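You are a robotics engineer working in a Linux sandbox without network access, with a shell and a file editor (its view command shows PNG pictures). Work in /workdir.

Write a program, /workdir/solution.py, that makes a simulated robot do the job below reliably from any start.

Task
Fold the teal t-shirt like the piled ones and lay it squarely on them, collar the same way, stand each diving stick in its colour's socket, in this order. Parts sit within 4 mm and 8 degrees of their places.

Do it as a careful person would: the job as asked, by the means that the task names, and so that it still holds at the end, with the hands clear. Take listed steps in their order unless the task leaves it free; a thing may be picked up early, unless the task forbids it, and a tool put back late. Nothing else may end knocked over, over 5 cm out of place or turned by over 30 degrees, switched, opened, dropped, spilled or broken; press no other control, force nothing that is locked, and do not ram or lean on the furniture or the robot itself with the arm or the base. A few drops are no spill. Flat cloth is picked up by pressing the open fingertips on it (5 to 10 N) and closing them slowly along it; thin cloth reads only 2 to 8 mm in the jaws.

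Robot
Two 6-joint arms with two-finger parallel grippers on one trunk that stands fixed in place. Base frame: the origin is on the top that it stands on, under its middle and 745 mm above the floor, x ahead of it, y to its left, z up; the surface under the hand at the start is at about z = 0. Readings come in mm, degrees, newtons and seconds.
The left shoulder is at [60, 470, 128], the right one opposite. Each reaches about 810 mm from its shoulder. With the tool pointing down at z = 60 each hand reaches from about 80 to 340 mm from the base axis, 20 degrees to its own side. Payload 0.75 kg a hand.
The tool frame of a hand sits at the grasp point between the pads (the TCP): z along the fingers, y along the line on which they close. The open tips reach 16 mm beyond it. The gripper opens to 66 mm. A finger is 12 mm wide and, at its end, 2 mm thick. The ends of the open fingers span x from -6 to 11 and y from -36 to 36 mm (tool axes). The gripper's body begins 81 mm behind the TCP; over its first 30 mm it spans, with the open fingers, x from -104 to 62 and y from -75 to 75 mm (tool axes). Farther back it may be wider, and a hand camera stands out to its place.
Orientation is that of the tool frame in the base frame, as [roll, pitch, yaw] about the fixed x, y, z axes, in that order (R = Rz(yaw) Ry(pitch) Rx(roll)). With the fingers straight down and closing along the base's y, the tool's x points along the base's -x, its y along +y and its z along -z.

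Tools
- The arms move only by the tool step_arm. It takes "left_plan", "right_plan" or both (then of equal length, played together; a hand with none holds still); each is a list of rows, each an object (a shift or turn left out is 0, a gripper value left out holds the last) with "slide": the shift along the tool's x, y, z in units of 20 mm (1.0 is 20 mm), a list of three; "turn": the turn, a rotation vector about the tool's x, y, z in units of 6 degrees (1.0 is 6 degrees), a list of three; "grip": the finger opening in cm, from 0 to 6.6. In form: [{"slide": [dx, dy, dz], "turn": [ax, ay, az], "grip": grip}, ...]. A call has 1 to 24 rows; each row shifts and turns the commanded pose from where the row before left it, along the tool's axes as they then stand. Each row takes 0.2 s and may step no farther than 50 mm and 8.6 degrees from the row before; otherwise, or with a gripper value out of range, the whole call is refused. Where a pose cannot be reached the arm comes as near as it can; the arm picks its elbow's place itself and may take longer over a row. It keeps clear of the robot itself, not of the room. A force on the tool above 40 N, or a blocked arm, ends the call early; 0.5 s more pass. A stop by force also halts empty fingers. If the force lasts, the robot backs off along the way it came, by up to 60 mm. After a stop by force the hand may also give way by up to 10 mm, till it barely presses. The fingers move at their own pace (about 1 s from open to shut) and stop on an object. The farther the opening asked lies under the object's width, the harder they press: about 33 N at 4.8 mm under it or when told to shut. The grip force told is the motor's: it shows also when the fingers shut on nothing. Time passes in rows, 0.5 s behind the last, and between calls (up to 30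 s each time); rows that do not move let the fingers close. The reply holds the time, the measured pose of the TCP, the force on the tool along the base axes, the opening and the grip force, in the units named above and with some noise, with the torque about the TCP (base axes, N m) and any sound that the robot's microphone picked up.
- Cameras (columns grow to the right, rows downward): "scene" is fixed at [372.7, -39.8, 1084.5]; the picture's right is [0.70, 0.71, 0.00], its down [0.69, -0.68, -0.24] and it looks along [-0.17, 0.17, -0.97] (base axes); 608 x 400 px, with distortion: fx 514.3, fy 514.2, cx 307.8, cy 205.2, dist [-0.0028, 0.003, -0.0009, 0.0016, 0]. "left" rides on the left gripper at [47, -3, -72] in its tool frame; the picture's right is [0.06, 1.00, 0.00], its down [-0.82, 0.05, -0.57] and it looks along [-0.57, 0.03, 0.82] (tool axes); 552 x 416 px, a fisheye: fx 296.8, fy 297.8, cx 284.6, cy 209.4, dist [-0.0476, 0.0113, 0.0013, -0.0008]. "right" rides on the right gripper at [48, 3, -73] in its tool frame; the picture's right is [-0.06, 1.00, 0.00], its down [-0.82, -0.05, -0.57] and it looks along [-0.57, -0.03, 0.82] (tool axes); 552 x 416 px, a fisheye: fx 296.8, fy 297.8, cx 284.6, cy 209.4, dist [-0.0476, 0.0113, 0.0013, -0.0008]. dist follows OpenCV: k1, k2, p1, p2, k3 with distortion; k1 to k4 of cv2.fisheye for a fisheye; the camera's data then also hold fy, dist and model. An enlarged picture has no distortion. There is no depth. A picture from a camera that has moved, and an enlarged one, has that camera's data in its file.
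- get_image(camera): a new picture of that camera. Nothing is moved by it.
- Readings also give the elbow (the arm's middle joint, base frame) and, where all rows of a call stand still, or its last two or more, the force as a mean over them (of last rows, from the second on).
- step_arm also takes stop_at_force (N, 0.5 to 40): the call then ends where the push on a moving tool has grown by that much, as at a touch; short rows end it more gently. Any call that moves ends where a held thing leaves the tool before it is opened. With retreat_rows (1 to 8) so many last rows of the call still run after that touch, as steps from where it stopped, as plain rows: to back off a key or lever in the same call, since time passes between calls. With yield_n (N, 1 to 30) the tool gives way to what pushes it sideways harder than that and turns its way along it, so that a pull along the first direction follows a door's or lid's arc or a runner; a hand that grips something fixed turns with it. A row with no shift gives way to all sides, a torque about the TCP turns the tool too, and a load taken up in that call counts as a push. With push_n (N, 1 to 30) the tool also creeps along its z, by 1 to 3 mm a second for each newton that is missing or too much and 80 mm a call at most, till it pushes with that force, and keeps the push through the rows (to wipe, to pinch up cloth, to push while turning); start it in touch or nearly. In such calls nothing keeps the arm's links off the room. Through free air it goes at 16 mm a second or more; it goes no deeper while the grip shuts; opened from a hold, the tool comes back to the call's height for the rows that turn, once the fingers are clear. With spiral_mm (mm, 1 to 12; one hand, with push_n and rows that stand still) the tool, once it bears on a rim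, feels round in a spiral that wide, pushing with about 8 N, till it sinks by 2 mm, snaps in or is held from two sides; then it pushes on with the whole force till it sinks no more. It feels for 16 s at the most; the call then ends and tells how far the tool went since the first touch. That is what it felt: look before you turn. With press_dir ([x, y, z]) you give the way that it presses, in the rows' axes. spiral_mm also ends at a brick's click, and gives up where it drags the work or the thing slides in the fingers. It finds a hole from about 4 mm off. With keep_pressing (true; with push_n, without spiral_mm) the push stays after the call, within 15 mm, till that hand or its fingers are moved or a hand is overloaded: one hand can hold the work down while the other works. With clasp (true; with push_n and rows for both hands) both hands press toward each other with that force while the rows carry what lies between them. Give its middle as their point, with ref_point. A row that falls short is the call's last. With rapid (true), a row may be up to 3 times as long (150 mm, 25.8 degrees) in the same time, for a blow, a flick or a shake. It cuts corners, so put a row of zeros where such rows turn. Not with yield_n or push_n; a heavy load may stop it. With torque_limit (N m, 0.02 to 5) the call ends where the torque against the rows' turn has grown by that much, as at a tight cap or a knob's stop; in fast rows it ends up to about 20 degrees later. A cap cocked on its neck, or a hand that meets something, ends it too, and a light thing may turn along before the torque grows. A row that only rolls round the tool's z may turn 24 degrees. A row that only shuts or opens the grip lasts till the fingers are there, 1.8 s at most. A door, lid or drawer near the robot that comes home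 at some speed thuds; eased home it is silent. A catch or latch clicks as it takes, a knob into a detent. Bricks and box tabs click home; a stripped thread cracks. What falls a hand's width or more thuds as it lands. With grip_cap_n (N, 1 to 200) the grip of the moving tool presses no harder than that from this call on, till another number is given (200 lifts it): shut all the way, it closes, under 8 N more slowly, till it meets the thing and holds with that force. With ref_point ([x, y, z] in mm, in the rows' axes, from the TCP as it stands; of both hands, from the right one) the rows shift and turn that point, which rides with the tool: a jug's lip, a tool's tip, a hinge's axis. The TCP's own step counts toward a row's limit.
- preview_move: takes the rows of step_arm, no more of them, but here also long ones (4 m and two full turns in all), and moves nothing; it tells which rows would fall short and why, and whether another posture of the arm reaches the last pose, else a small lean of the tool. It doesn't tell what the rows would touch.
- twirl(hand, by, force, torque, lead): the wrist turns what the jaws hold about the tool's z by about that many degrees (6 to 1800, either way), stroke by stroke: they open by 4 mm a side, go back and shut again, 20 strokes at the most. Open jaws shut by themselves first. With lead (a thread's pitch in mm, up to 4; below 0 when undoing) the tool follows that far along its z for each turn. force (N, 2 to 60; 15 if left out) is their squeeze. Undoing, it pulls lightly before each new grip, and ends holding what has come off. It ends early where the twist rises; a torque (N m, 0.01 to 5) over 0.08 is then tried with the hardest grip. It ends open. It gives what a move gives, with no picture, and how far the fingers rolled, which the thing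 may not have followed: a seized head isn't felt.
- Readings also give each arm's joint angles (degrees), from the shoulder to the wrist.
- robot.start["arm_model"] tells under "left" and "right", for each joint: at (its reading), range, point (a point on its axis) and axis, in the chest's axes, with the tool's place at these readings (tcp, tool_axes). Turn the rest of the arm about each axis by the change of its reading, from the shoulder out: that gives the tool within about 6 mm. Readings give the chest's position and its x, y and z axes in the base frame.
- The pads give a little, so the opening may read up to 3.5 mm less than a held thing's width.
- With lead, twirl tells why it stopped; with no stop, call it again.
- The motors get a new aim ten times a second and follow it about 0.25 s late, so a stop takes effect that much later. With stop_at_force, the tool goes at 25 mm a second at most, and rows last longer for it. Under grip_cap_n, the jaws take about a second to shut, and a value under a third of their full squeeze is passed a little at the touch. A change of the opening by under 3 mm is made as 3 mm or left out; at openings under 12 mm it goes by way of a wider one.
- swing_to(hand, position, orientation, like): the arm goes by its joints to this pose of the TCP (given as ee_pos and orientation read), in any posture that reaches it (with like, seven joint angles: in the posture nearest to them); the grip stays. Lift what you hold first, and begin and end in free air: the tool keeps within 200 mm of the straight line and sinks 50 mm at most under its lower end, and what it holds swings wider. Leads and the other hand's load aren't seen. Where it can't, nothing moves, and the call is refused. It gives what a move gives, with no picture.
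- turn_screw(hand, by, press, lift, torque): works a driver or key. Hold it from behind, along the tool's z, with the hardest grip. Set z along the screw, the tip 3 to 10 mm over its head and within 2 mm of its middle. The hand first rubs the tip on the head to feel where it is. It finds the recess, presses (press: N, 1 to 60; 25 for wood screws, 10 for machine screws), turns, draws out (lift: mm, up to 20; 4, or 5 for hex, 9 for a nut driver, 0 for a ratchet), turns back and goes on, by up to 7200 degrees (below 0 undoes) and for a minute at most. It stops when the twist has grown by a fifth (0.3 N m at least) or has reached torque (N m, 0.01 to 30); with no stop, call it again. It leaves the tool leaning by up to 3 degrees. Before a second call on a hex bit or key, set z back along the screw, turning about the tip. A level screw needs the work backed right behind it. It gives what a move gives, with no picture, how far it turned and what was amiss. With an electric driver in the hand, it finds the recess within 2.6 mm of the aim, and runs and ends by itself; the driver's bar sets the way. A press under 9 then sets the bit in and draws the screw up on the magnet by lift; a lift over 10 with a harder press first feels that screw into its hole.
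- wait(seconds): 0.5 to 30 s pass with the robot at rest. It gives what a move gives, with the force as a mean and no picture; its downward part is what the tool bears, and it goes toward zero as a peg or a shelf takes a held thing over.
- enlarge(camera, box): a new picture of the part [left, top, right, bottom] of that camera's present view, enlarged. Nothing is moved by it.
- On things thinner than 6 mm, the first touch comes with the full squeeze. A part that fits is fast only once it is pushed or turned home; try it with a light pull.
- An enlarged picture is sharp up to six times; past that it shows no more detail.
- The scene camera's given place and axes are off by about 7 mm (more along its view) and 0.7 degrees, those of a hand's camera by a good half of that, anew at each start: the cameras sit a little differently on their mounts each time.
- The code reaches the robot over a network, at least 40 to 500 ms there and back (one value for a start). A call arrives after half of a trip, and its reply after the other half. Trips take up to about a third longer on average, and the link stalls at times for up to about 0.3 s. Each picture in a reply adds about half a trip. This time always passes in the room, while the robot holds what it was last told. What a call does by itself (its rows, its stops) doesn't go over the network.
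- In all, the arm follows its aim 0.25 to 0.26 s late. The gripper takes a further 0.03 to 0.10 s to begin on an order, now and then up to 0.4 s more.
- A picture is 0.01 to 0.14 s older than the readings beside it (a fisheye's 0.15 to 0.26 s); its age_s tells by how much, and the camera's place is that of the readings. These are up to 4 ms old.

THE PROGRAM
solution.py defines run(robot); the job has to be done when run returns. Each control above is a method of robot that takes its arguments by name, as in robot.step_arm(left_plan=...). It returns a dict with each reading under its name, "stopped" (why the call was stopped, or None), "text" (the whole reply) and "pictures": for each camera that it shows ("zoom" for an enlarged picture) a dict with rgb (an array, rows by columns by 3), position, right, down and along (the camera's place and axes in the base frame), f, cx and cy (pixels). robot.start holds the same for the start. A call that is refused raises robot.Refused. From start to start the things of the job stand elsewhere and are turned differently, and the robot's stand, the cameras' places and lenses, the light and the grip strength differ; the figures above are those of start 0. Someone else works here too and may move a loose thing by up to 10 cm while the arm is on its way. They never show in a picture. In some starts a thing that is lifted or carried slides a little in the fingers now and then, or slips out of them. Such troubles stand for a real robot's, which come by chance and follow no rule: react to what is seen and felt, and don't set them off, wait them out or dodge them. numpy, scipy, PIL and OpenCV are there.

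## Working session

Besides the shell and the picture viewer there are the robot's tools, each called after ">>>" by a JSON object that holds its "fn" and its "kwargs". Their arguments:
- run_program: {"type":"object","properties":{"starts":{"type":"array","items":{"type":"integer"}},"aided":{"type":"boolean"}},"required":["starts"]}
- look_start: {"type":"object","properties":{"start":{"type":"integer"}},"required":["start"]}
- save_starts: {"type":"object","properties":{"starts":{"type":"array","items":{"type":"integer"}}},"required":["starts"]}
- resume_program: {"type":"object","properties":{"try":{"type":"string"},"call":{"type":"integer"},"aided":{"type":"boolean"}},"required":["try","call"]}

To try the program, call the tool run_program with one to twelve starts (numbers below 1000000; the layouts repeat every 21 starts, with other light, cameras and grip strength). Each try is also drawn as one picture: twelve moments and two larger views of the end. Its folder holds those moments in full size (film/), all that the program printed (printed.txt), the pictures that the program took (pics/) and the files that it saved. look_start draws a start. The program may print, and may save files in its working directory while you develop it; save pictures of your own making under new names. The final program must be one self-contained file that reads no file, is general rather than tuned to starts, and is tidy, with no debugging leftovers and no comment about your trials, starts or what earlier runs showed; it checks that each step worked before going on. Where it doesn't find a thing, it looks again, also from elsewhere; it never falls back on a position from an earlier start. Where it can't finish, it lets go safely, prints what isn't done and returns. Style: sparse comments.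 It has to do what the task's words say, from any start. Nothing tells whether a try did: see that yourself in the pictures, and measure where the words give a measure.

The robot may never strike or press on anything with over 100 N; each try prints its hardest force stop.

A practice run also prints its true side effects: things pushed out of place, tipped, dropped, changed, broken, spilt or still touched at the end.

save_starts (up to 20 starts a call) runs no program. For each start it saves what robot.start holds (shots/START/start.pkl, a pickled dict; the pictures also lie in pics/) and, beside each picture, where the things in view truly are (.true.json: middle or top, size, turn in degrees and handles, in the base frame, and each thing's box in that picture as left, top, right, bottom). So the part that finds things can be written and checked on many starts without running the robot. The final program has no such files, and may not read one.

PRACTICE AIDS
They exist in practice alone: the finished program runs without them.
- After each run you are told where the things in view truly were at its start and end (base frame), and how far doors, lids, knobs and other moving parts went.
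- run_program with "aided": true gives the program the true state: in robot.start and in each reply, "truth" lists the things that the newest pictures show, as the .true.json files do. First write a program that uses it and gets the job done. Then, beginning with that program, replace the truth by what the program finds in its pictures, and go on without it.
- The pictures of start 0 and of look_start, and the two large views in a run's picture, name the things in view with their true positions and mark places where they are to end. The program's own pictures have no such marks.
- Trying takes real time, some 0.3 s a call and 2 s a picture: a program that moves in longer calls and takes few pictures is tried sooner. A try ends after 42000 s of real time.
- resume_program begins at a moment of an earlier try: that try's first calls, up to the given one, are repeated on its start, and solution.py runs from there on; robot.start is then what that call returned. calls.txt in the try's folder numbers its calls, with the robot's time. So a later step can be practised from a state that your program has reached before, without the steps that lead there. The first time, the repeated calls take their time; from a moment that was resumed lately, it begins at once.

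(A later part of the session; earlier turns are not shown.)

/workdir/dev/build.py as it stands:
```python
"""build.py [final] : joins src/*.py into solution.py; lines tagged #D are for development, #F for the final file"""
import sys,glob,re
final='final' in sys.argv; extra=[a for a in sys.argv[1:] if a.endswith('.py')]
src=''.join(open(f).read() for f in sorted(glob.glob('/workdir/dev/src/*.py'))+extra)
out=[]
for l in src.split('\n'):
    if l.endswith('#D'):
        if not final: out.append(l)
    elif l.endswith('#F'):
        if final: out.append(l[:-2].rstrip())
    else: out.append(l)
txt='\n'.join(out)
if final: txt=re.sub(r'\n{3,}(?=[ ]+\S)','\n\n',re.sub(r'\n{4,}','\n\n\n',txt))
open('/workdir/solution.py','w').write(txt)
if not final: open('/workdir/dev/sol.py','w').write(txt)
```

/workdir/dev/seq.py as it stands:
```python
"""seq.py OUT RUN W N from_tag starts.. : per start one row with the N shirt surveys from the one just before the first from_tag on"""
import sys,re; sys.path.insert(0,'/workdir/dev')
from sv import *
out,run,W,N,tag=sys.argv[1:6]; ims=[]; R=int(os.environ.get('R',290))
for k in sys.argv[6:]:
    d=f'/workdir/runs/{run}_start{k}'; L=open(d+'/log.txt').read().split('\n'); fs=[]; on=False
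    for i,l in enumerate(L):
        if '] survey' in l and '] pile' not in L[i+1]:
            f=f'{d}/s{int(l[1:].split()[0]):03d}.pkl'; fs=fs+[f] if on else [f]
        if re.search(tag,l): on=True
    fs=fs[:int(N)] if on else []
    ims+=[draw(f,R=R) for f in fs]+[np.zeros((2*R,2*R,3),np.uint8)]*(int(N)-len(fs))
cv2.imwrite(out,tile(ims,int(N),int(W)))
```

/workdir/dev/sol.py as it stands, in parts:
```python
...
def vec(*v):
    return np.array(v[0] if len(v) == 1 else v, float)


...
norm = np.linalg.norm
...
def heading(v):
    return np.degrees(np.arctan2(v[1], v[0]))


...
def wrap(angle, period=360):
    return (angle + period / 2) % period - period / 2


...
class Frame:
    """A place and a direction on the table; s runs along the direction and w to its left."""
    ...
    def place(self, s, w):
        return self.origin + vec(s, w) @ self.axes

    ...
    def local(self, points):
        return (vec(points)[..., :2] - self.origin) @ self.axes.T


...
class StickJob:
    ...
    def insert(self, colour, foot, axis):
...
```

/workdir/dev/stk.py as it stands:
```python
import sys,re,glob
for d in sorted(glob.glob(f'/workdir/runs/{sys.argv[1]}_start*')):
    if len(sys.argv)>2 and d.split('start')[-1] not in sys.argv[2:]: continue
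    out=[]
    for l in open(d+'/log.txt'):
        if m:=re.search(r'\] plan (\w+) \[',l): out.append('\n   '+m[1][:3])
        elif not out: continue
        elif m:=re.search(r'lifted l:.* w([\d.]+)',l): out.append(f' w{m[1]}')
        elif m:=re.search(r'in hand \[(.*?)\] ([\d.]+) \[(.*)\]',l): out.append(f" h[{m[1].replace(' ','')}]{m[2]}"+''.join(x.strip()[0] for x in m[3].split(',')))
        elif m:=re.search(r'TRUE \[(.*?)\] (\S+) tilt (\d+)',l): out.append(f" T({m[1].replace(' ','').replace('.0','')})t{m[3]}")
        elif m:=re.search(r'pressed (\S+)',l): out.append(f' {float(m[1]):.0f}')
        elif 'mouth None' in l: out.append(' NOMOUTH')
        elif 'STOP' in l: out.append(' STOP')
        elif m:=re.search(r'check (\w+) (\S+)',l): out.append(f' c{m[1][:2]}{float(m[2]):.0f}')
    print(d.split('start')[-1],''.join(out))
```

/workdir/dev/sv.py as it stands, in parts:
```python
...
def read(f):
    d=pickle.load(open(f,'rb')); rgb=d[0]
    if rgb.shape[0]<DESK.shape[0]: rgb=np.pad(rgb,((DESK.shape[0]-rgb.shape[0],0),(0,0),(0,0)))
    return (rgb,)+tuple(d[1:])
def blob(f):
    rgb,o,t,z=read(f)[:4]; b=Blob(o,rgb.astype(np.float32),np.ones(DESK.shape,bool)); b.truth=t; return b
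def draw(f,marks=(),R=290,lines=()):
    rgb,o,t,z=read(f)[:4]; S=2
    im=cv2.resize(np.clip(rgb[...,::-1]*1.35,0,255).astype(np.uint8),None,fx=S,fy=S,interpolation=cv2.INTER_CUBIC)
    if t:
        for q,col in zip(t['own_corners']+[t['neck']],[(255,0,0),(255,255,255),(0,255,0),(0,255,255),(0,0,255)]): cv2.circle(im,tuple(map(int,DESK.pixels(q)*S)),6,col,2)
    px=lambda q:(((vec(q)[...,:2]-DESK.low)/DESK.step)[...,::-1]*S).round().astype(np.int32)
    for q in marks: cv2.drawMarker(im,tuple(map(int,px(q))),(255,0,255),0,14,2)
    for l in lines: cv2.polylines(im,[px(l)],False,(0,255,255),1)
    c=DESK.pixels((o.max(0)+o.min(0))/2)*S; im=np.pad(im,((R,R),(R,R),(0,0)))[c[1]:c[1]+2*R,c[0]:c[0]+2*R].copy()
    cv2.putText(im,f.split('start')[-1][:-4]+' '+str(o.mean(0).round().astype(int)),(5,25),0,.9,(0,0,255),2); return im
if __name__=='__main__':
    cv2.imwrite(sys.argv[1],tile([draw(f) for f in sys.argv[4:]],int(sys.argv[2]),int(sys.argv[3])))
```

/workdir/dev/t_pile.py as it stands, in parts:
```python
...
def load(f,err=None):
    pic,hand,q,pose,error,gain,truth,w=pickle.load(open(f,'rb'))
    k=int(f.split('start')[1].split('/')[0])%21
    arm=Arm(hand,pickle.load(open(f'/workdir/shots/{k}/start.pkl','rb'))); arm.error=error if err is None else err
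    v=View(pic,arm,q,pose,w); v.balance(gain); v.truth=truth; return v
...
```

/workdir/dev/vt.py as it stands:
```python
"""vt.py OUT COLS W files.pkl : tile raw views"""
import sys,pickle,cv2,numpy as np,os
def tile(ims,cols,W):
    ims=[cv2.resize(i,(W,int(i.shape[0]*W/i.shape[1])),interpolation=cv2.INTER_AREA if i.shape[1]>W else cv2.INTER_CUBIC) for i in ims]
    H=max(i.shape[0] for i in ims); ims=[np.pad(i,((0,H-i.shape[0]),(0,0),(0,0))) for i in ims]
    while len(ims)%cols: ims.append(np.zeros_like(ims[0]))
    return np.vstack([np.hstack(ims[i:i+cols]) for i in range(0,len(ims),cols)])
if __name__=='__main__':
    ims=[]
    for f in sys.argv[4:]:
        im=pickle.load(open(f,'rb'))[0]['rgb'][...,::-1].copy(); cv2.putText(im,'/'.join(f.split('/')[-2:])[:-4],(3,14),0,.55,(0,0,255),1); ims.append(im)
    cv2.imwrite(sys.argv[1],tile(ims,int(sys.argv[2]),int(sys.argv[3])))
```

```bash
cd /workdir; c() { sed 's/np.float64//g; s/array//g; s/\(\.[0-9]\)[0-9]*/\1/g; s/ r=[0-9]*\]/]/' | cut -c1-${1:-150}; }; grep -n -A22 "plan pink" runs/013_start66/log.txt | cut -d- -f2- | c | head -24; python - <<'E'
import pickle,glob
for k,name in ((66,'pink'),(79,'purple'),(75,'blue'),(80,'green'),(81,'yellow'),(69,'pink')):
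    last=None; o=[]
    for f in sorted(glob.glob(f'/workdir/runs/013_start{k}/v*.pkl')):
        t=pickle.load(open(f,'rb'))[6].get(name+' diving stick')
        if t and (last is None or max(abs(a-b) for a,b in zip(t['centre'],last))>3): o.append((f[-7:-4],[int(x) for x in t['centre']],t['tilt'])); last=t['centre']
    print(k,name,o)
E
grep -B3 -A12 "plan blue" runs/013_start75/log.txt | c | sed -n 4,10p;  tail -32 runs/013_start79/log.txt | grep -v check | c
```

```text
23, -18, -2, 4, 11, 11, 10, 9]
[190 t=367.0] over l:[363, 297, 20] F[2, 0, 5] w35.6 g0.1 
[191 t=369.2] touch l:[363, 297, 4] F[-1, 3, 11] w36.1 g1.8 
[192 t=370.6] shut l:[363, 297, 4] F[-4, 3, 10] w17.5 g32.7 
[193 t=372.4] lifted l:[360, 298, 143] F[3, -1, -7] w17.5 g32.8 
[195 t=378.3] high l:[223, 252, 237] F[6, -2, 4] w17.5 g32.5 
[196 t=378.3]   in hand [-0.1, 0.1, -4.5] 0.7 [False, True]
[196 t=378.3]   mouth [0.2, -0.4] 0.7
[199 t=381.1]   low off [0.5, 0.6, 7.3] TRUE [-1.0, -2.0] 71.0 tilt 2 cam [0.9, 0.5]
[200 t=384.0]   pressed 28.1 [2.2, 0.1, 4.8] 17.5
[201 t=386.4]   pressed 12.8 [0.9, -0.1, 3.8] 17.5
[202 t=388.9]   pressed -2.6 [1.9, 0.2, 3.8] 17.5
[206 t=394.9] plan yellow [2, 12, 15, 13]
[208 t=399.4] over l:[459, 101, 18] F[1, -1, 6] w35.6 g0.0 
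[209 t=401.6] touch l:[460, 100, 2] F[1, 1, 13] w34.7 g0.0 
[210 t=403.1] shut l:[460, 100, 2] F[-6, 5, 9] w17.5 g33.0 
[211 t=404.7] lifted l:[458, 101, 129] F[1, -2, -7] w17.5 g33.1 
[213 t=410.6] high l:[225, 301, 238] F[6, 1, 3] w17.5 g33.3 
[214 t=410.6]   in hand [0.9, 2.6, -0.9] 1.1 [True, True]
[214 t=410.6]   mouth [-0.2, 0.2] 0.6
[217 t=413.6]   low off [-0.5, -0.2, 7.5] TRUE [2.0, 0.0] 11.0 tilt 0 cam [0.8, 0.6]
[218 t=416.5]   pressed 28.7 [1.2, 0.5, 5.5] 17.5
[219 t=418.9]   pressed 16.1 [1.6, 2.0, 5.0] 17.5
66 pink [('003', [369, 260, 8], 90), ('196', [229, 251, 261], 0), ('199', [244, 258, 167], 2), ('206', [182, 222, 8], 90)]
79 purple [('003', [469, 77, 8], 90), ('270', [259, 206, 205], 0), ('273', [239, 209, 108], 6), ('300', [239, 204, 108], 8), ('305', [239, 212, 104], 9), ('311', [256, 206, 203], 11), ('314', [239, 209, 105], 10), ('326', [235, 207, 105], 12), ('333', [193, 153, 8], 90)]
75 blue [('003', [517, 226, 8], 90), ('384', [472, 169, 8], 90), ('399', [341, 189, 205], 1), ('402', [346, 209, 106], 1), ('408', [345, 210, 66], 0)]
80 green [('003', [318, 198, 8], 90), ('249', [328, 117, 8], 90), ('326', [194, 495, 203], 0), ('331', [195, 510, 104], 0), ('339', [196, 509, 66], 0)]
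81 yellow [('003', [525, 147, 8], 90), ('220', [521, 147, 8], 90), ('320', [295, 345, 205], 1), ('324', [296, 358, 103], 1), ('331', [297, 358, 66], 0)]
69 pink [('003', [405, 262, 8], 90), ('234', [463, 306, 8], 90), ('345', [292, 193, 203], 2), ('350', [297, 209, 104], 1), ('356', [293, 210, 66], 0)]
[376 t=620.9] plan blue [10, 2, -2, -4, -4]
[378 t=625.6] over l:[519, 265, 18] F[-3, -1, 3] w35.5 g0.0 
[379 t=627.7] touch l:[519, 265, 4] F[0, 3, 12] w35.9 g1.9 
[380 t=629.0] shut l:[520, 265, 4] F[-2, 2, 12] w0.0 g25.2 
[382 t=631.7] lifted l:[513, 261, 137] F[1, 0, -6] w35.9 g0.1 
[384 t=634.6] check green 43.4
[384 t=634.6] check red 50.2
[356 t=616.6] lifted l:[506, 253, 134] F[2, -2, -7] w17.7 g24.9 
[358 t=623.3] high l:[345, 191, 241] F[5, -4, 2] w17.7 g24.6 
[359 t=623.3]   in hand [0.3, -1.1, 1.2] 0.4 [True, True]
[359 t=623.3]   mouth [1.6, 1.3] 0.5
[362 t=625.9]   low off [0.1, -0.3, 7.7] TRUE [1.0, 0.0] 8.0 tilt 0 cam [0.0, 1.0]
[363 t=628.6]   pressed 21.3 [-0.3, -0.1, 4.4] 17.7
[364 t=631.0]   pressed 4.4 [-1.5, 0.6, 11.8] 17.7
[420 t=711.7] TROUBLE not standing in their sockets: the purple stick
[422 t=716.0] END [('teal t-shirt', [253.0, -30.0, 54.0], None), ('red diving stick', [345.0, 261.0, 66.0], 180), ('yellow diving stick', [295.0, 261.
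```

```bash
cd /workdir
R=300 python dev/seq.py /tmp/a.png 013 300 6 "UPSET" 77 80; python - <<'E'
import sys; sys.path.insert(0,'/workdir/dev')
from sv import *
import glob
fs=[f for k in (77,80) for f in sorted(glob.glob(f'/workdir/runs/013_start{k}/s*.pkl')) if int(f[-7:-4])>110][:12]
cv2.imwrite('/tmp/a.png',tile([draw(f,R=300) for f in fs],6,300))
E
```

```text
(no output)
```

View /tmp/a.png

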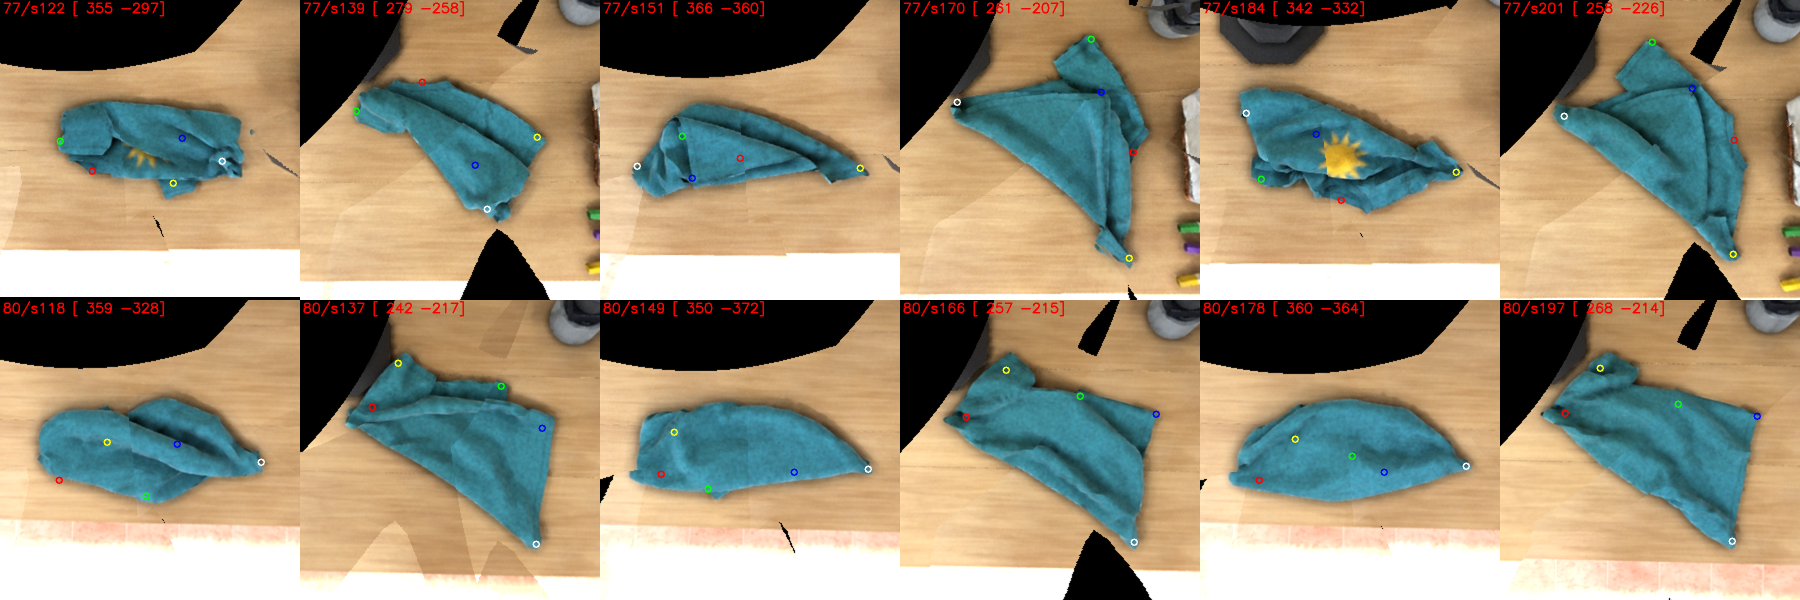

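```bash
cd /workdir; cat > dev/t_flat.py <<'E'
import sys,glob; sys.path.insert(0,'/workdir/dev')
from sv import *
def samples(runs=('012','013'),lo=100000):
    out=[]
    for r in runs:
        for f in sorted(glob.glob(f'/workdir/runs/{r}_start*/s*.pkl')):
            d=read(f)
            if d[2] and cv2.contourArea(d[1].astype(np.float32))>lo and not (out and norm(vec(out[-1][1]['neck'])-d[2]['neck'])<2): out.append((f,d[2]))
    return out
if __name__=='__main__':
    im=np.full((1000,1120,3),255,np.uint8); S=samples(); print(len(S))
    for f,t in S:
        b=blob(f); c=vec(t['own_corners'])[:,:2]; n=vec(t['neck'][:2]); m=(c[0]+c[1])/2; F=Frame(n,heading(n-m))
        p=F.local(b.outline); print(f[-18:-4],round(norm(n-m)),round(wrap(heading(c[1]-c[0])-90-F.angle)),round(norm(c[0]-c[1])),n,round(b.area/1000),end=' | ')
        if '013' in f:
            for s,w in p: cv2.circle(im,(int(560+w*2),int(900+s*2)),1,(200,60,0) if F.place(s,w)[0]<550 else (0,0,255),-1)
    for g in range(-450,51,50): cv2.line(im,(0,900+g*2),(1119,900+g*2),(200,200,200)); cv2.putText(im,str(g),(2,898+g*2),0,.5,(0,0,0))
    for g in range(-250,251,50): cv2.line(im,(560+g*2,0),(560+g*2,999),(200,200,200)); cv2.putText(im,str(g),(562+g*2,995),0,.5,(0,0,0))
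    cv2.imwrite('/tmp/a.png',im)
E
python dev/t_flat.py
```

```text
25
2_start47/s098 371 -20 183 [ 532. -105.] 111 | 2_start49/s101 387 16 280 [ 577. -215.] 122 | 2_start53/s097 390 0 267 [527. -92.] 125 | 2_start57/s090 403 -4 285 [555. -83.] 134 | 2_start59/s087 391 -17 261 [501. -57.] 123 | 2_start59/s114 376 -18 274 [489. -72.] 116 | 3_start64/s100 408 -6 256 [ 571. -229.] 134 | 3_start65/s098 419 -3 289 [ 567. -187.] 134 | 3_start65/s120 421 -2 299 [ 573. -206.] 136 | 3_start65/s139 411 -12 67 [ 565. -223.] 113 | 3_start66/s098 395 3 290 [ 518. -221.] 127 | 3_start66/s116 376 -14 187 [ 510. -230.] 113 | 3_start69/s099 393 -1 284 [ 544. -197.] 134 | 3_start69/s121 387 -3 280 [ 534. -182.] 130 | 3_start72/s100 408 -6 266 [ 542. -163.] 128 | 3_start72/s121 391 -2 278 [ 524. -175.] 123 | 3_start72/s142 392 9 160 [ 519. -185.] 104 | 3_start73/s100 414 -1 297 [ 546. -188.] 134 | 3_start73/s124 418 -2 293 [ 559. -204.] 138 | 3_start75/s102 410 -6 285 [ 548. -185.] 134 | 3_start75/s126 414 -3 290 [ 558. -183.] 136 | 3_start75/s225 405 -5 283 [ 548. -186.] 134 | 3_start79/s101 392 -2 267 [ 536. -170.] 126 | 3_start81/s097 412 4 309 [ 548. -142.] 142 | 3_start81/s117 391 -38 121 [ 543. -154.] 125 | 
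```

View /tmp/a.png

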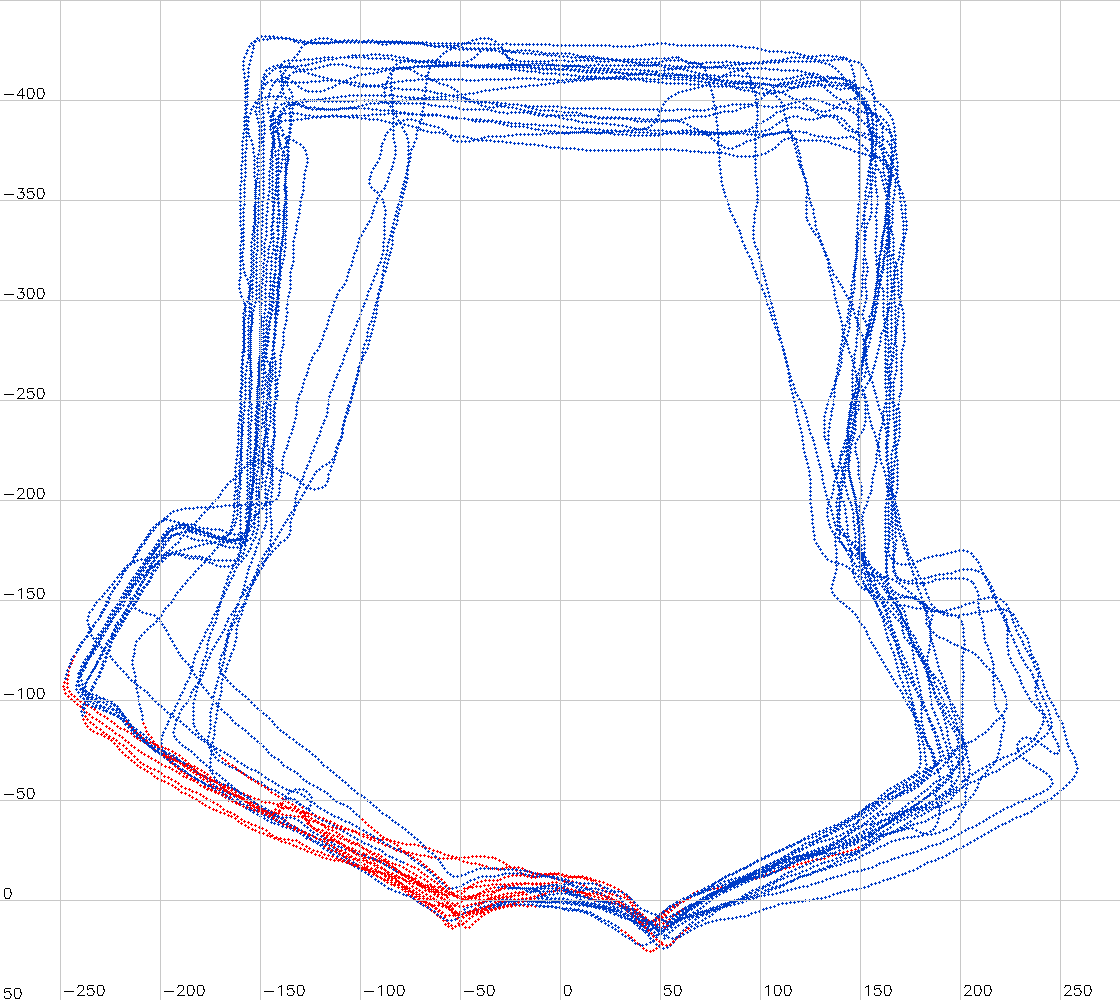

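```bash
cd /workdir/dev; python build.py; wc -l src/*.py; cat src/a_core.py
```

```text
  460 src/a_core.py
  131 src/b_marks.py
  210 src/c_sight.py
  157 src/d_cloth.py
  293 src/e_shirt.py
  309 src/f_sticks.py
   38 src/z_main.py
 1598 total
"""Fold the teal t-shirt onto the pile, then stand the diving sticks in their sockets.

Lengths are in mm, angles in degrees, places in the robot's base frame.
"""
import itertools

import cv2
import numpy as np
from scipy.optimize import least_squares
from scipy.spatial.distance import cdist
import os, pickle, time  #D


class Trouble(Exception):
    """A step that could not be carried out."""


# ---------------------------------------------------------------- geometry

def vec(*v):
    return np.array(v[0] if len(v) == 1 else v, float)


UP = vec(0, 0, 1)
TOOL = vec([[0, 0, 1], [0, 1, 0], [-1, 0, 0]])
TIP = 16.0
norm = np.linalg.norm


def unit(v):
    return vec(v) / (norm(v) + 1e-12)


def at(p, z):
    return vec(p[0], p[1], z)


def heading(v):
    return np.degrees(np.arctan2(v[1], v[0]))


def bearing(angle):
    return vec(np.cos(np.radians(angle)), np.sin(np.radians(angle)))


def left_of(v):
    return vec(-v[1], v[0])


def wrap(angle, period=360):
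    return (angle + period / 2) % period - period / 2


def spin(axis, angle):
    c, s = np.cos(np.radians(angle)), np.sin(np.radians(angle))
    if axis == "x":
        return np.array([[1, 0, 0], [0, c, -s], [0, s, c]])
    if axis == "y":
        return np.array([[c, 0, s], [0, 1, 0], [-s, 0, c]])
    return np.array([[c, -s, 0], [s, c, 0], [0, 0, 1]])


def turned(rotvec):
    return cv2.Rodrigues(np.radians(rotvec))[0]


def turn_between(a, b):
    """Rotation vector from frame a to frame b, in the axes of a."""
    return np.degrees(cv2.Rodrigues(a.T @ b)[0].ravel())


def aim(azimuth, dip, roll=0.0):
    """Tool frame pointing to an azimuth and below level; at roll 0 the camera is underneath."""
    return spin("z", azimuth) @ spin("y", dip) @ spin("x", roll) @ TOOL


def blend(a, b, t):
    return a[0] + (b[0] - a[0]) * t, a[1] @ turned(turn_between(a[1], b[1]) * t)


def along_path(poses, t):
    i = min(int(t * (len(poses) - 1)), len(poses) - 2)
    return blend(poses[i], poses[i + 1], t * (len(poses) - 1) - i)


def by_tips(tips, frame):
    return vec(tips) - frame[:, 2] * TIP, frame


def tips_of(pose):
    return pose[0] + pose[1][:, 2] * TIP


class Frame:
    """A place and a direction on the table; s runs along the direction and w to its left."""

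    def __init__(self, origin, angle):
        self.origin, self.angle = vec(origin[:2]), float(angle)
        self.axes = vec(bearing(angle), bearing(angle + 90))

    def place(self, s, w):
        return self.origin + vec(s, w) @ self.axes

    def places(self, points):
        return self.origin + vec(points) @ self.axes

    def local(self, points):
        return (vec(points)[..., :2] - self.origin) @ self.axes.T


# ---------------------------------------------------------------- arms

def clearance(pose, points, opening):
    """Least distance of the points from the gripper's body and fingers."""
    x, y, z = ((points - pose[0]) @ pose[1]).T
    y, back = np.abs(y), np.clip(-z + TIP, 0, 97) / 97
    body = np.maximum.reduce([-104 - x, x - 62, y - 75, z + 81, -260 - z])
    camera = np.maximum.reduce([np.abs(x - 47) - 18, y - 20, np.abs(z + 76) - 16])
    fingers = np.maximum.reduce([np.abs(x - 2) - 9 - 16 * back, y - opening / 2 - 3 - 40 * back,
                                 opening / 2 - 8 - y, z - TIP, -81 - z])
    return min(body.min(), camera.min(), fingers.min() + 8)


HULL = vec([(x, y, z) for z in (-81, -125) for x in (-104, -50, 5, 62) for y in (-75, -38, 0, 38, 75)
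            if x in (-104, 62) or abs(y) == 75]
           + [(x * i + 2, y * j, z) for x, y, z in ((10, 32, -20), (15, 50, -55), (50, 50, -200))
              for i in (1, -1) for j in (1, -1)] + [(65, 20, -64), (65, -20, -64)])


def hull_of(places, frames):
    return places[..., None, :] + HULL @ np.swapaxes(frames, -1, -2)


class Arm:
    """Kinematics of one arm. `error` holds its joint offsets and its camera's mounting error."""

    UPPER, FORE, HAND, BEND = 305.9, 300.0, 199.7, 11.3
    LOW = vec(-172, -101, 6, -172, -101, -172)
    HIGH = vec(172, 67, 174, 172, 122, 172)
    LEEWAY = sorted(itertools.product(range(-60, 61, 4), range(-80, 81, 10)), key=lambda o: abs(o[0]) + abs(o[1]))

    def __init__(self, name, start):
        self.name = name
        self.shoulder = vec(start["chest position"]) + start["arm_model"][name]["point"][1]
        self.mirror = np.diag([1.0, -1.0 if name == "left" else 1.0, 1.0])
        self.error = np.zeros(12)

    def forward(self, q):
        base, lean = spin("z", q[0]), np.radians(q[1] + self.BEND)
        fore = base @ spin("y", q[1] + q[2] - 90)
        frame = fore @ spin("x", q[3]) @ spin("y", q[4]) @ spin("x", q[5]) @ TOOL
        p = base @ vec(np.sin(lean), 0, np.cos(lean)) * self.UPPER
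        p += fore[:, 0] * self.FORE + frame[:, 2] * self.HAND
        return self.shoulder + self.mirror @ p, self.mirror @ frame @ self.mirror

    def solve(self, places, frames):
        """Joint angles of stacked poses with the wrist bent either way, and which of these are in range."""
        frames = self.mirror @ frames @ self.mirror
        x, y, z = ((places - self.shoulder) @ self.mirror - frames[..., 2] * self.HAND).T
        r, waist = np.hypot(x, y), np.arctan2(y, x)
        d = np.hypot(r, z)
        lean = np.arctan2(r, z) - np.arccos(np.clip(
            (self.UPPER ** 2 + d * d - self.FORE ** 2) / (2 * self.UPPER * d), -1, 1))
        rise = np.arctan2(z - self.UPPER * np.cos(lean), r - self.UPPER * np.sin(lean))
        cw, sw, cr, sr = np.cos(waist), np.sin(waist), np.cos(rise), np.sin(rise)
        fore = vec([[cw * cr, sw * cr, sr], [-sw, cw, 0 * r], [-cw * sr, -sw * sr, cr]]).transpose(2, 0, 1)
        m = (fore @ frames @ TOOL.T).transpose(1, 2, 0)
        lean -= np.radians(self.BEND)
        q = np.degrees([[waist, lean, np.pi / 2 - lean - rise, np.arctan2(s * m[1, 0], -s * m[2, 0]),
                         s * np.arccos(np.clip(m[0, 0], -1, 1)), np.arctan2(s * m[0, 1], s * m[0, 2])]
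                        for s in (1, -1)]).transpose(0, 2, 1)
        return q, ((q >= self.LOW) & (q <= self.HIGH)).all(2) & (110 < d) & (d < self.UPPER + self.FORE - 4) & (r > 60)

    def inverse(self, pose, near=np.zeros(6)):
        q, ok = self.solve(pose[0][None], pose[1][None])
        return min(q[ok], key=lambda q: np.abs(q - near)[3:] @ [2, 1, 1], default=None)

    def shifted(self, pose, q, offsets):
        """A pose that rides on the tool at joint angles q, once these are changed by offsets."""
        (p0, f0), (p1, f1) = self.forward(q), self.forward(q + offsets)
        return p1 + f1 @ f0.T @ (pose[0] - p0), f1 @ f0.T @ pose[1]

    def toward(self, p):
        return heading(vec(p[:2]) - self.shoulder[:2])

    def distance(self, p):
        return norm(vec(p[:2]) - self.shoulder[:2])

    def comfortable(self, places, frames):
        """Joint angles of stacked poses, and which of them leave some room at every joint."""
        q, ok = self.solve(places, frames)
        plain = np.abs(q[..., 3]).argmin(0), np.arange(len(places))
        q, ok = q[plain], ok[plain]
        _, _, elbow, roll, bend, twist = np.abs(q).T
        return q, ok & (24 < elbow) & (elbow < 166) & (bend < 118) & (twist < 160) & ((bend > 18) | (roll < 8))

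    def room(self, places, frames):
        """How far the hand and the forearm keep from the mast, and the hand from the arm's own foot."""
        hull = hull_of(places, frames)
        mast = norm(hull[..., :2], axis=-1) - np.where(hull[..., 2] < 130, 48, 22)
        foot = norm(hull[..., :2] - self.shoulder[:2], axis=-1) - np.where(hull[..., 2] < 200, 62, 0)
        wrist = (places - frames[..., 2] * self.HAND - self.shoulder)[..., None, :2]
        forearm = norm(self.shoulder[:2] + wrist * np.linspace(0.6, 1, 11)[:, None], axis=-1) - 52
        return np.concatenate([mast, foot, forearm], -1).min(-1)

    def easy(self, pose, room=40):
        return self.comfortable(pose[0][None], pose[1][None])[1][0] and self.room(*pose) > room

    def nearest(self, pose, near):
        """The pose itself or, out of reach, one that leans and shifts as little as it must; and its joints."""
        out = at(bearing(self.toward(pose[0])), 0)
        for lean, shift in self.LEEWAY:
            option = pose[0] + out * shift, turned(np.cross(UP, out) * lean) @ pose[1]
            q = self.inverse(option, near)
            if q is not None:
                return option, q
        raise Trouble(f"the {self.name} hand cannot reach {pose[0].round()}")

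    def route(self, q, start, end):
        """Poses from start to end: straight where the joints and the mast allow it, else in a bow or by the joints."""
        steps = np.linspace(0, 1, int(4 + norm(end[0] - start[0]) / 20 + norm(turn_between(start[1], end[1])) / 5))[1:]
        places, frames = (vec(part) for part in zip(*(blend(start, end, t) for t in steps)))
        needed = min(30, self.room(*start) - 4, self.room(*end) - 4)
        for bow in (0, 50, 100, 150):
            bowed = places + np.outer(np.sin(steps * np.pi), (bow, 0, 0))
            if self.room(bowed, frames).min() < needed:
                continue
            now = q
            for i, (options, ok) in enumerate(zip(*(np.swapaxes(a, 0, 1) for a in self.solve(bowed, frames)))):
                step = min(options[ok], key=lambda o: np.abs(o - now).max(), default=None)
                if step is not None and (np.abs(step - now).max() < 30 or max(abs(now[4]), abs(step[4])) < 12):
                    now = step
                elif i > 1:
                    break
            else:
                return list(zip(bowed, frames)), now
        goal = self.nearest(end, q)[1]
        return [self.forward(q + (goal - q) * t) for t in np.linspace(0, 1, 31)[1:]], goal


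# ---------------------------------------------------------------- pictures

WOOD = vec(155, 125, 90)
COLOURS = {  # hue range, least saturation
    "pink": (315, 352, 0.33), "red": (354, 373, 0.55), "yellow": (38, 62, 0.60),
    "green": (85, 145, 0.33), "blue": (215, 245, 0.35), "purple": (255, 300, 0.35),
    "teal": (160, 208, 0.27),
}
FINGER = vec([3, 30, 19], [12, 30, 19], [12, 38, 19], [18, 80, -45], [-20, 85, -81], [-20, 33, -65], [-8, 30, 0])


class Grid:
    """A top view's raster: rows run along x, columns along y."""

    def __init__(self, low, high, step):
        self.low, self.step = vec(low[:2]), step
        self.xy = np.stack(np.meshgrid(np.arange(low[0], high[0], step), np.arange(low[1], high[1], step),
                                       indexing="ij"), -1)
        self.shape = self.xy.shape[:2]

    def places(self, pixels):
        return self.low + vec(pixels).reshape(-1, 2)[:, ::-1] * self.step

    def pixels(self, places):
        return (((vec(places)[..., :2] - self.low) / self.step)[..., ::-1]).round().astype(np.int32)

    def fill(self, polygon):
        return cv2.fillPoly(np.zeros(self.shape, np.uint8), [self.pixels(polygon)], 1) > 0

    def disc(self, diameter):
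        return cv2.getStructuringElement(cv2.MORPH_ELLIPSE, (int(diameter / self.step) | 1,) * 2)

    def outlines(self, mask):
        found = cv2.findContours(mask.astype(np.uint8), cv2.RETR_EXTERNAL, cv2.CHAIN_APPROX_NONE)[0]
        return [self.places(c) for c in sorted(found, key=cv2.contourArea, reverse=True)]


class View:
    """A hand camera's picture, with the fingers masked out."""

    def __init__(self, picture, arm, q, tool, opening=66):
        self.picture, self.arm, self.q = picture, arm, q
        self.given = vec(picture["position"]), np.column_stack([picture[k] for k in ("right", "down", "along")])
        self.clear = np.zeros(picture["rgb"].shape[:2], np.uint8)
        cv2.circle(self.clear, (round(picture["cx"]), round(picture["cy"])), round(picture["f"]), 1, -1)
        self.clear[[0, -1]] = self.clear[:, [0, -1]] = 0
        edge = np.vstack([np.linspace(a, b, 8) for a, b in zip(FINGER, np.roll(FINGER, -1, 0))])
        edge[:, 1] -= (66 - opening) / 2
        for side in (1, -1):
            outline = self.pixels(tool[0] + (edge * [1, side, 1]) @ tool[1].T, self.given)
            cv2.fillPoly(self.clear, [outline.round().astype(np.int32)], 0)
        self.rgb = picture["rgb"].astype(np.float32)

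    def pose(self, error=None):
        error = self.arm.error if error is None else error
        p, frame = self.arm.shifted(self.given, self.q, error[:6])
        return p + frame @ error[6:9], frame @ turned(error[9:])

    def pixels(self, points, pose=None):
        p, frame = pose or self.pose()
        x, y, z = ((vec(points).reshape(-1, 3) - p) @ frame).T
        r = np.hypot(x, y) + 1e-9
        angle = np.minimum(np.arctan2(r, z), 1.7)
        scale = angle * np.polyval([*self.picture["dist"][3::-1], 1], angle ** 2) / r
        return np.column_stack([x * scale * self.picture["f"] + self.picture["cx"],
                                y * scale * self.picture["fy"] + self.picture["cy"]])

    def sample(self, points):
        """The colours seen at a raster of places, and which of them are in sight."""
        uv = self.pixels(points).astype(np.float32).reshape(*points.shape[:2], 2)
        return (cv2.remap(self.rgb, uv, None, cv2.INTER_LINEAR),
                cv2.remap(self.clear, uv, None, cv2.INTER_NEAREST) > 0)

    def top(self, grid, z):
        return self.sample(np.dstack([grid.xy, np.full(grid.shape, z)]))

    def balance(self, gain):
        """White-balance on the table's wood, or with the given gain where little of it shows."""
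        rgb, seen = self.top(Grid((120, -700), (500, 600), 10), 0)
        hue, saturation, value = cv2.cvtColor(rgb, cv2.COLOR_RGB2HSV).transpose(2, 0, 1)
        wood = seen & (np.abs(hue - 32) < 12) & (np.abs(saturation - 0.42) < 0.2) & (value > 60) & (value < 250)
        if wood.sum() > 300:
            gain = WOOD / np.median(rgb[wood], 0)
        self.rgb = (self.rgb * gain).astype(np.float32)
        return gain


def coloured(rgb, name, strictness=1.0):
    hue, saturation, value = cv2.cvtColor(rgb, cv2.COLOR_RGB2HSV).transpose(2, 0, 1)
    low, high, least = COLOURS[name]
    return ((hue - low) % 360 < high - low) & (saturation > least * strictness) & (value > 22)


def tidy(mask, grid, specks, gaps):
    mask = cv2.morphologyEx(mask.astype(np.uint8), cv2.MORPH_OPEN, grid.disc(specks))
    return cv2.morphologyEx(mask, cv2.MORPH_CLOSE, grid.disc(gaps)) > 0


def measure(outline):
    """Middle, long direction, length, width and area of an outline's convex hull."""
    hull = cv2.convexHull(outline.astype(np.float32))
    m = cv2.moments(hull)
    if m["m00"] < 1:
        return outline[0], vec(1, 0), 0.0, 0.0, 0.0
    along = bearing(heading((m["mu20"] - m["mu02"], 2 * m["mu11"])) / 2)
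    return (vec(m["m10"], m["m01"]) / m["m00"], along, np.ptp(outline @ along),
            np.ptp(outline @ left_of(along)), m["m00"])


# ---------------------------------------------------------------- robot

class Rig:
    """Moves the hands and takes pictures. Poses are true ones, corrected by the arms' calibration."""

    def __init__(self, robot):
        self.robot, self.last = robot, robot.start
        self.arms = {name: Arm(name, robot.start) for name in ("left", "right")}
        self.gain = {name: np.ones(3) for name in self.arms}
        self.calls, self.t0, self.truth = 0, time.time(), {t['name']: t for t in robot.start.get('truth', [])}  #D

    def log(self, *a):  #D
        with open('log.txt', 'a') as f:  #D
            print(f'[{self.calls} t={self.last["t"]} r={time.time() - self.t0:.0f}]', *[np.round(x, 1).tolist() if isinstance(x, (np.ndarray, float)) else x for x in a], file=f)  #D

    def state(self, tag, hands=('left', 'right')):  #D
        self.log(tag, *[f"{h[0]}:{tips_of(self.pose(h)).round().astype(int).tolist()} F{self.force(h).round().astype(int).tolist()} w{self.width(h)} g{self.last[h + '_grasp_force']}" for h in hands], (self.last['stopped'] or '')[:200])  #D

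    def joints(self, hand):
        return np.delete(vec(self.last[hand + "_joint angles"]), 2)

    def read_pose(self, hand):
        roll, pitch, yaw = self.last[hand + "_orientation"]
        return vec(self.last[hand + "_ee_pos"]), spin("z", yaw) @ spin("y", pitch) @ spin("x", roll)

    def pose(self, hand):
        arm = self.arms[hand]
        return arm.shifted(self.read_pose(hand), self.joints(hand), arm.error[:6])

    def tips(self, hand):
        return tips_of(self.pose(hand))

    def width(self, hand):
        return self.last[hand + "_width"]

    def force(self, hand):
        return vec(self.last[hand + "_contact_force"])

    def step(self, plans, **options):
        """Play rows; tells whether they ran to their end."""
        for i in range(0, len(next(iter(plans.values()))), 24):
            self.last = self.robot.step_arm(**{h + "_plan": rows[i:i + 24] for h, rows in plans.items()}, **options)
            self.calls += 1  #D
            self.truth.update({t['name']: t for t in self.last.get('truth', [])})  #D
            if self.last["stopped"]:
                self.state('STOP', plans)  #D
                return False
        return True

    def move(self, left=None, right=None, stride=47, rest=0, **options):
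        """Take each hand through its waypoints (place, frame[, opening]); both keep in step."""
        ways = {h: w if isinstance(w, list) else [w] for h, w in (("left", left), ("right", right)) if w is not None}
        if not ways:
            return True
        start, tracks, openings, share = {h: self.read_pose(h) for h in ways}, {}, {}, np.linspace(0, 1, 25)[1:]
        for hand, points in ways.items():
            arm, q, track = self.arms[hand], self.joints(hand), [start[hand]]
            for point in points:
                end, goal = arm.nearest(point[:2], q)
                if norm(end[0] - point[0]) + norm(turn_between(end[1], point[1])) > 5: self.log('   nudged', hand, point[0], end[0], norm(turn_between(end[1], point[1])))  #D
                path, q = arm.route(q, track[-1], arm.shifted(end, goal, -arm.error[:6]))
                track += [along_path(track[-1:] + path, t) for t in share]
            tracks[hand], openings[hand] = track, [point[2:] for point in points]
        cost = np.max([[max(norm(a[0] - b[0]) / stride, norm(turn_between(a[1], b[1])) / 8.0, 1e-5)
                        for a, b in zip(track, track[1:])] for track in tracks.values()], 0)
        spent = np.r_[0, np.cumsum(cost)]
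        times = np.interp(np.linspace(0, spent[-1], int(spent[-1]) + 2)[1:], spent, np.linspace(0, 1, len(spent)))
        plans = {}
        for hand, track in tracks.items():
            poses = [start[hand]] + [along_path(track, t) for t in times]
            plans[hand] = [row(a[1].T @ (b[0] - a[0]), turn_between(a[1], b[1]),
                               *openings[hand][int(t * len(openings[hand]) - 1e-6)])
                           for a, b, t in zip(poses, poses[1:], times)] + [row()] * rest
        return self.step(plans, **options)

    def settle(self, tolerance, tries, **goals):
        """Make up for the joints' sag and friction."""
        for _ in range(tries):
            off = {h: goal[:2] for h, goal in goals.items() if norm(self.pose(h)[0] - goal[0]) > tolerance}
            if not off or not self.move(**off):
                break

    def grip(self, hands, opening, rows=3):
        return self.step({h: [row(opening=opening)] * rows for h in hands})

    def look(self, hand):
        r = self.robot.get_image(camera=hand)  #D
        self.calls += 1  #D
        self.truth.update({t['name']: t for t in r.get('truth', [])})  #D
        picture = r["pictures"][hand]  #D
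        picture = self.robot.get_image(camera=hand)["pictures"][hand]  #F
        view = View(picture, self.arms[hand], self.joints(hand), self.read_pose(hand), self.width(hand))
        self.gain[hand] = view.balance(self.gain[hand])
        pickle.dump((picture, hand, self.joints(hand), self.read_pose(hand), self.arms[hand].error, self.gain[hand], self.truth, self.width(hand)), open(f'v{self.calls:03d}.pkl', 'wb'))  #D
        return view


def row(slide=(0, 0, 0.02), turn=(0, 0, 0), opening=None):
    step = {"slide": [float(x) / 20 for x in slide], "turn": [float(x) / 6 for x in turn]}
    return step if opening is None else {**step, "grip": float(opening) / 10}


def viewing_pose(arm, target, distance, swing=0.0, slant=0.0, roll=0.0):
    """Tool pose that has the target in the part of the picture that the fingers leave free.

    The line of sight leans by slant from the vertical, away from the shoulder turned by swing.
    """
    azimuth = arm.toward(target) + swing
    sight = aim(azimuth, 90 - slant, roll)
    frame = sight @ spin("y", 15)
    return vec(target) - sight[:, 2] * distance - frame @ vec(47, 0, -72), frame
```

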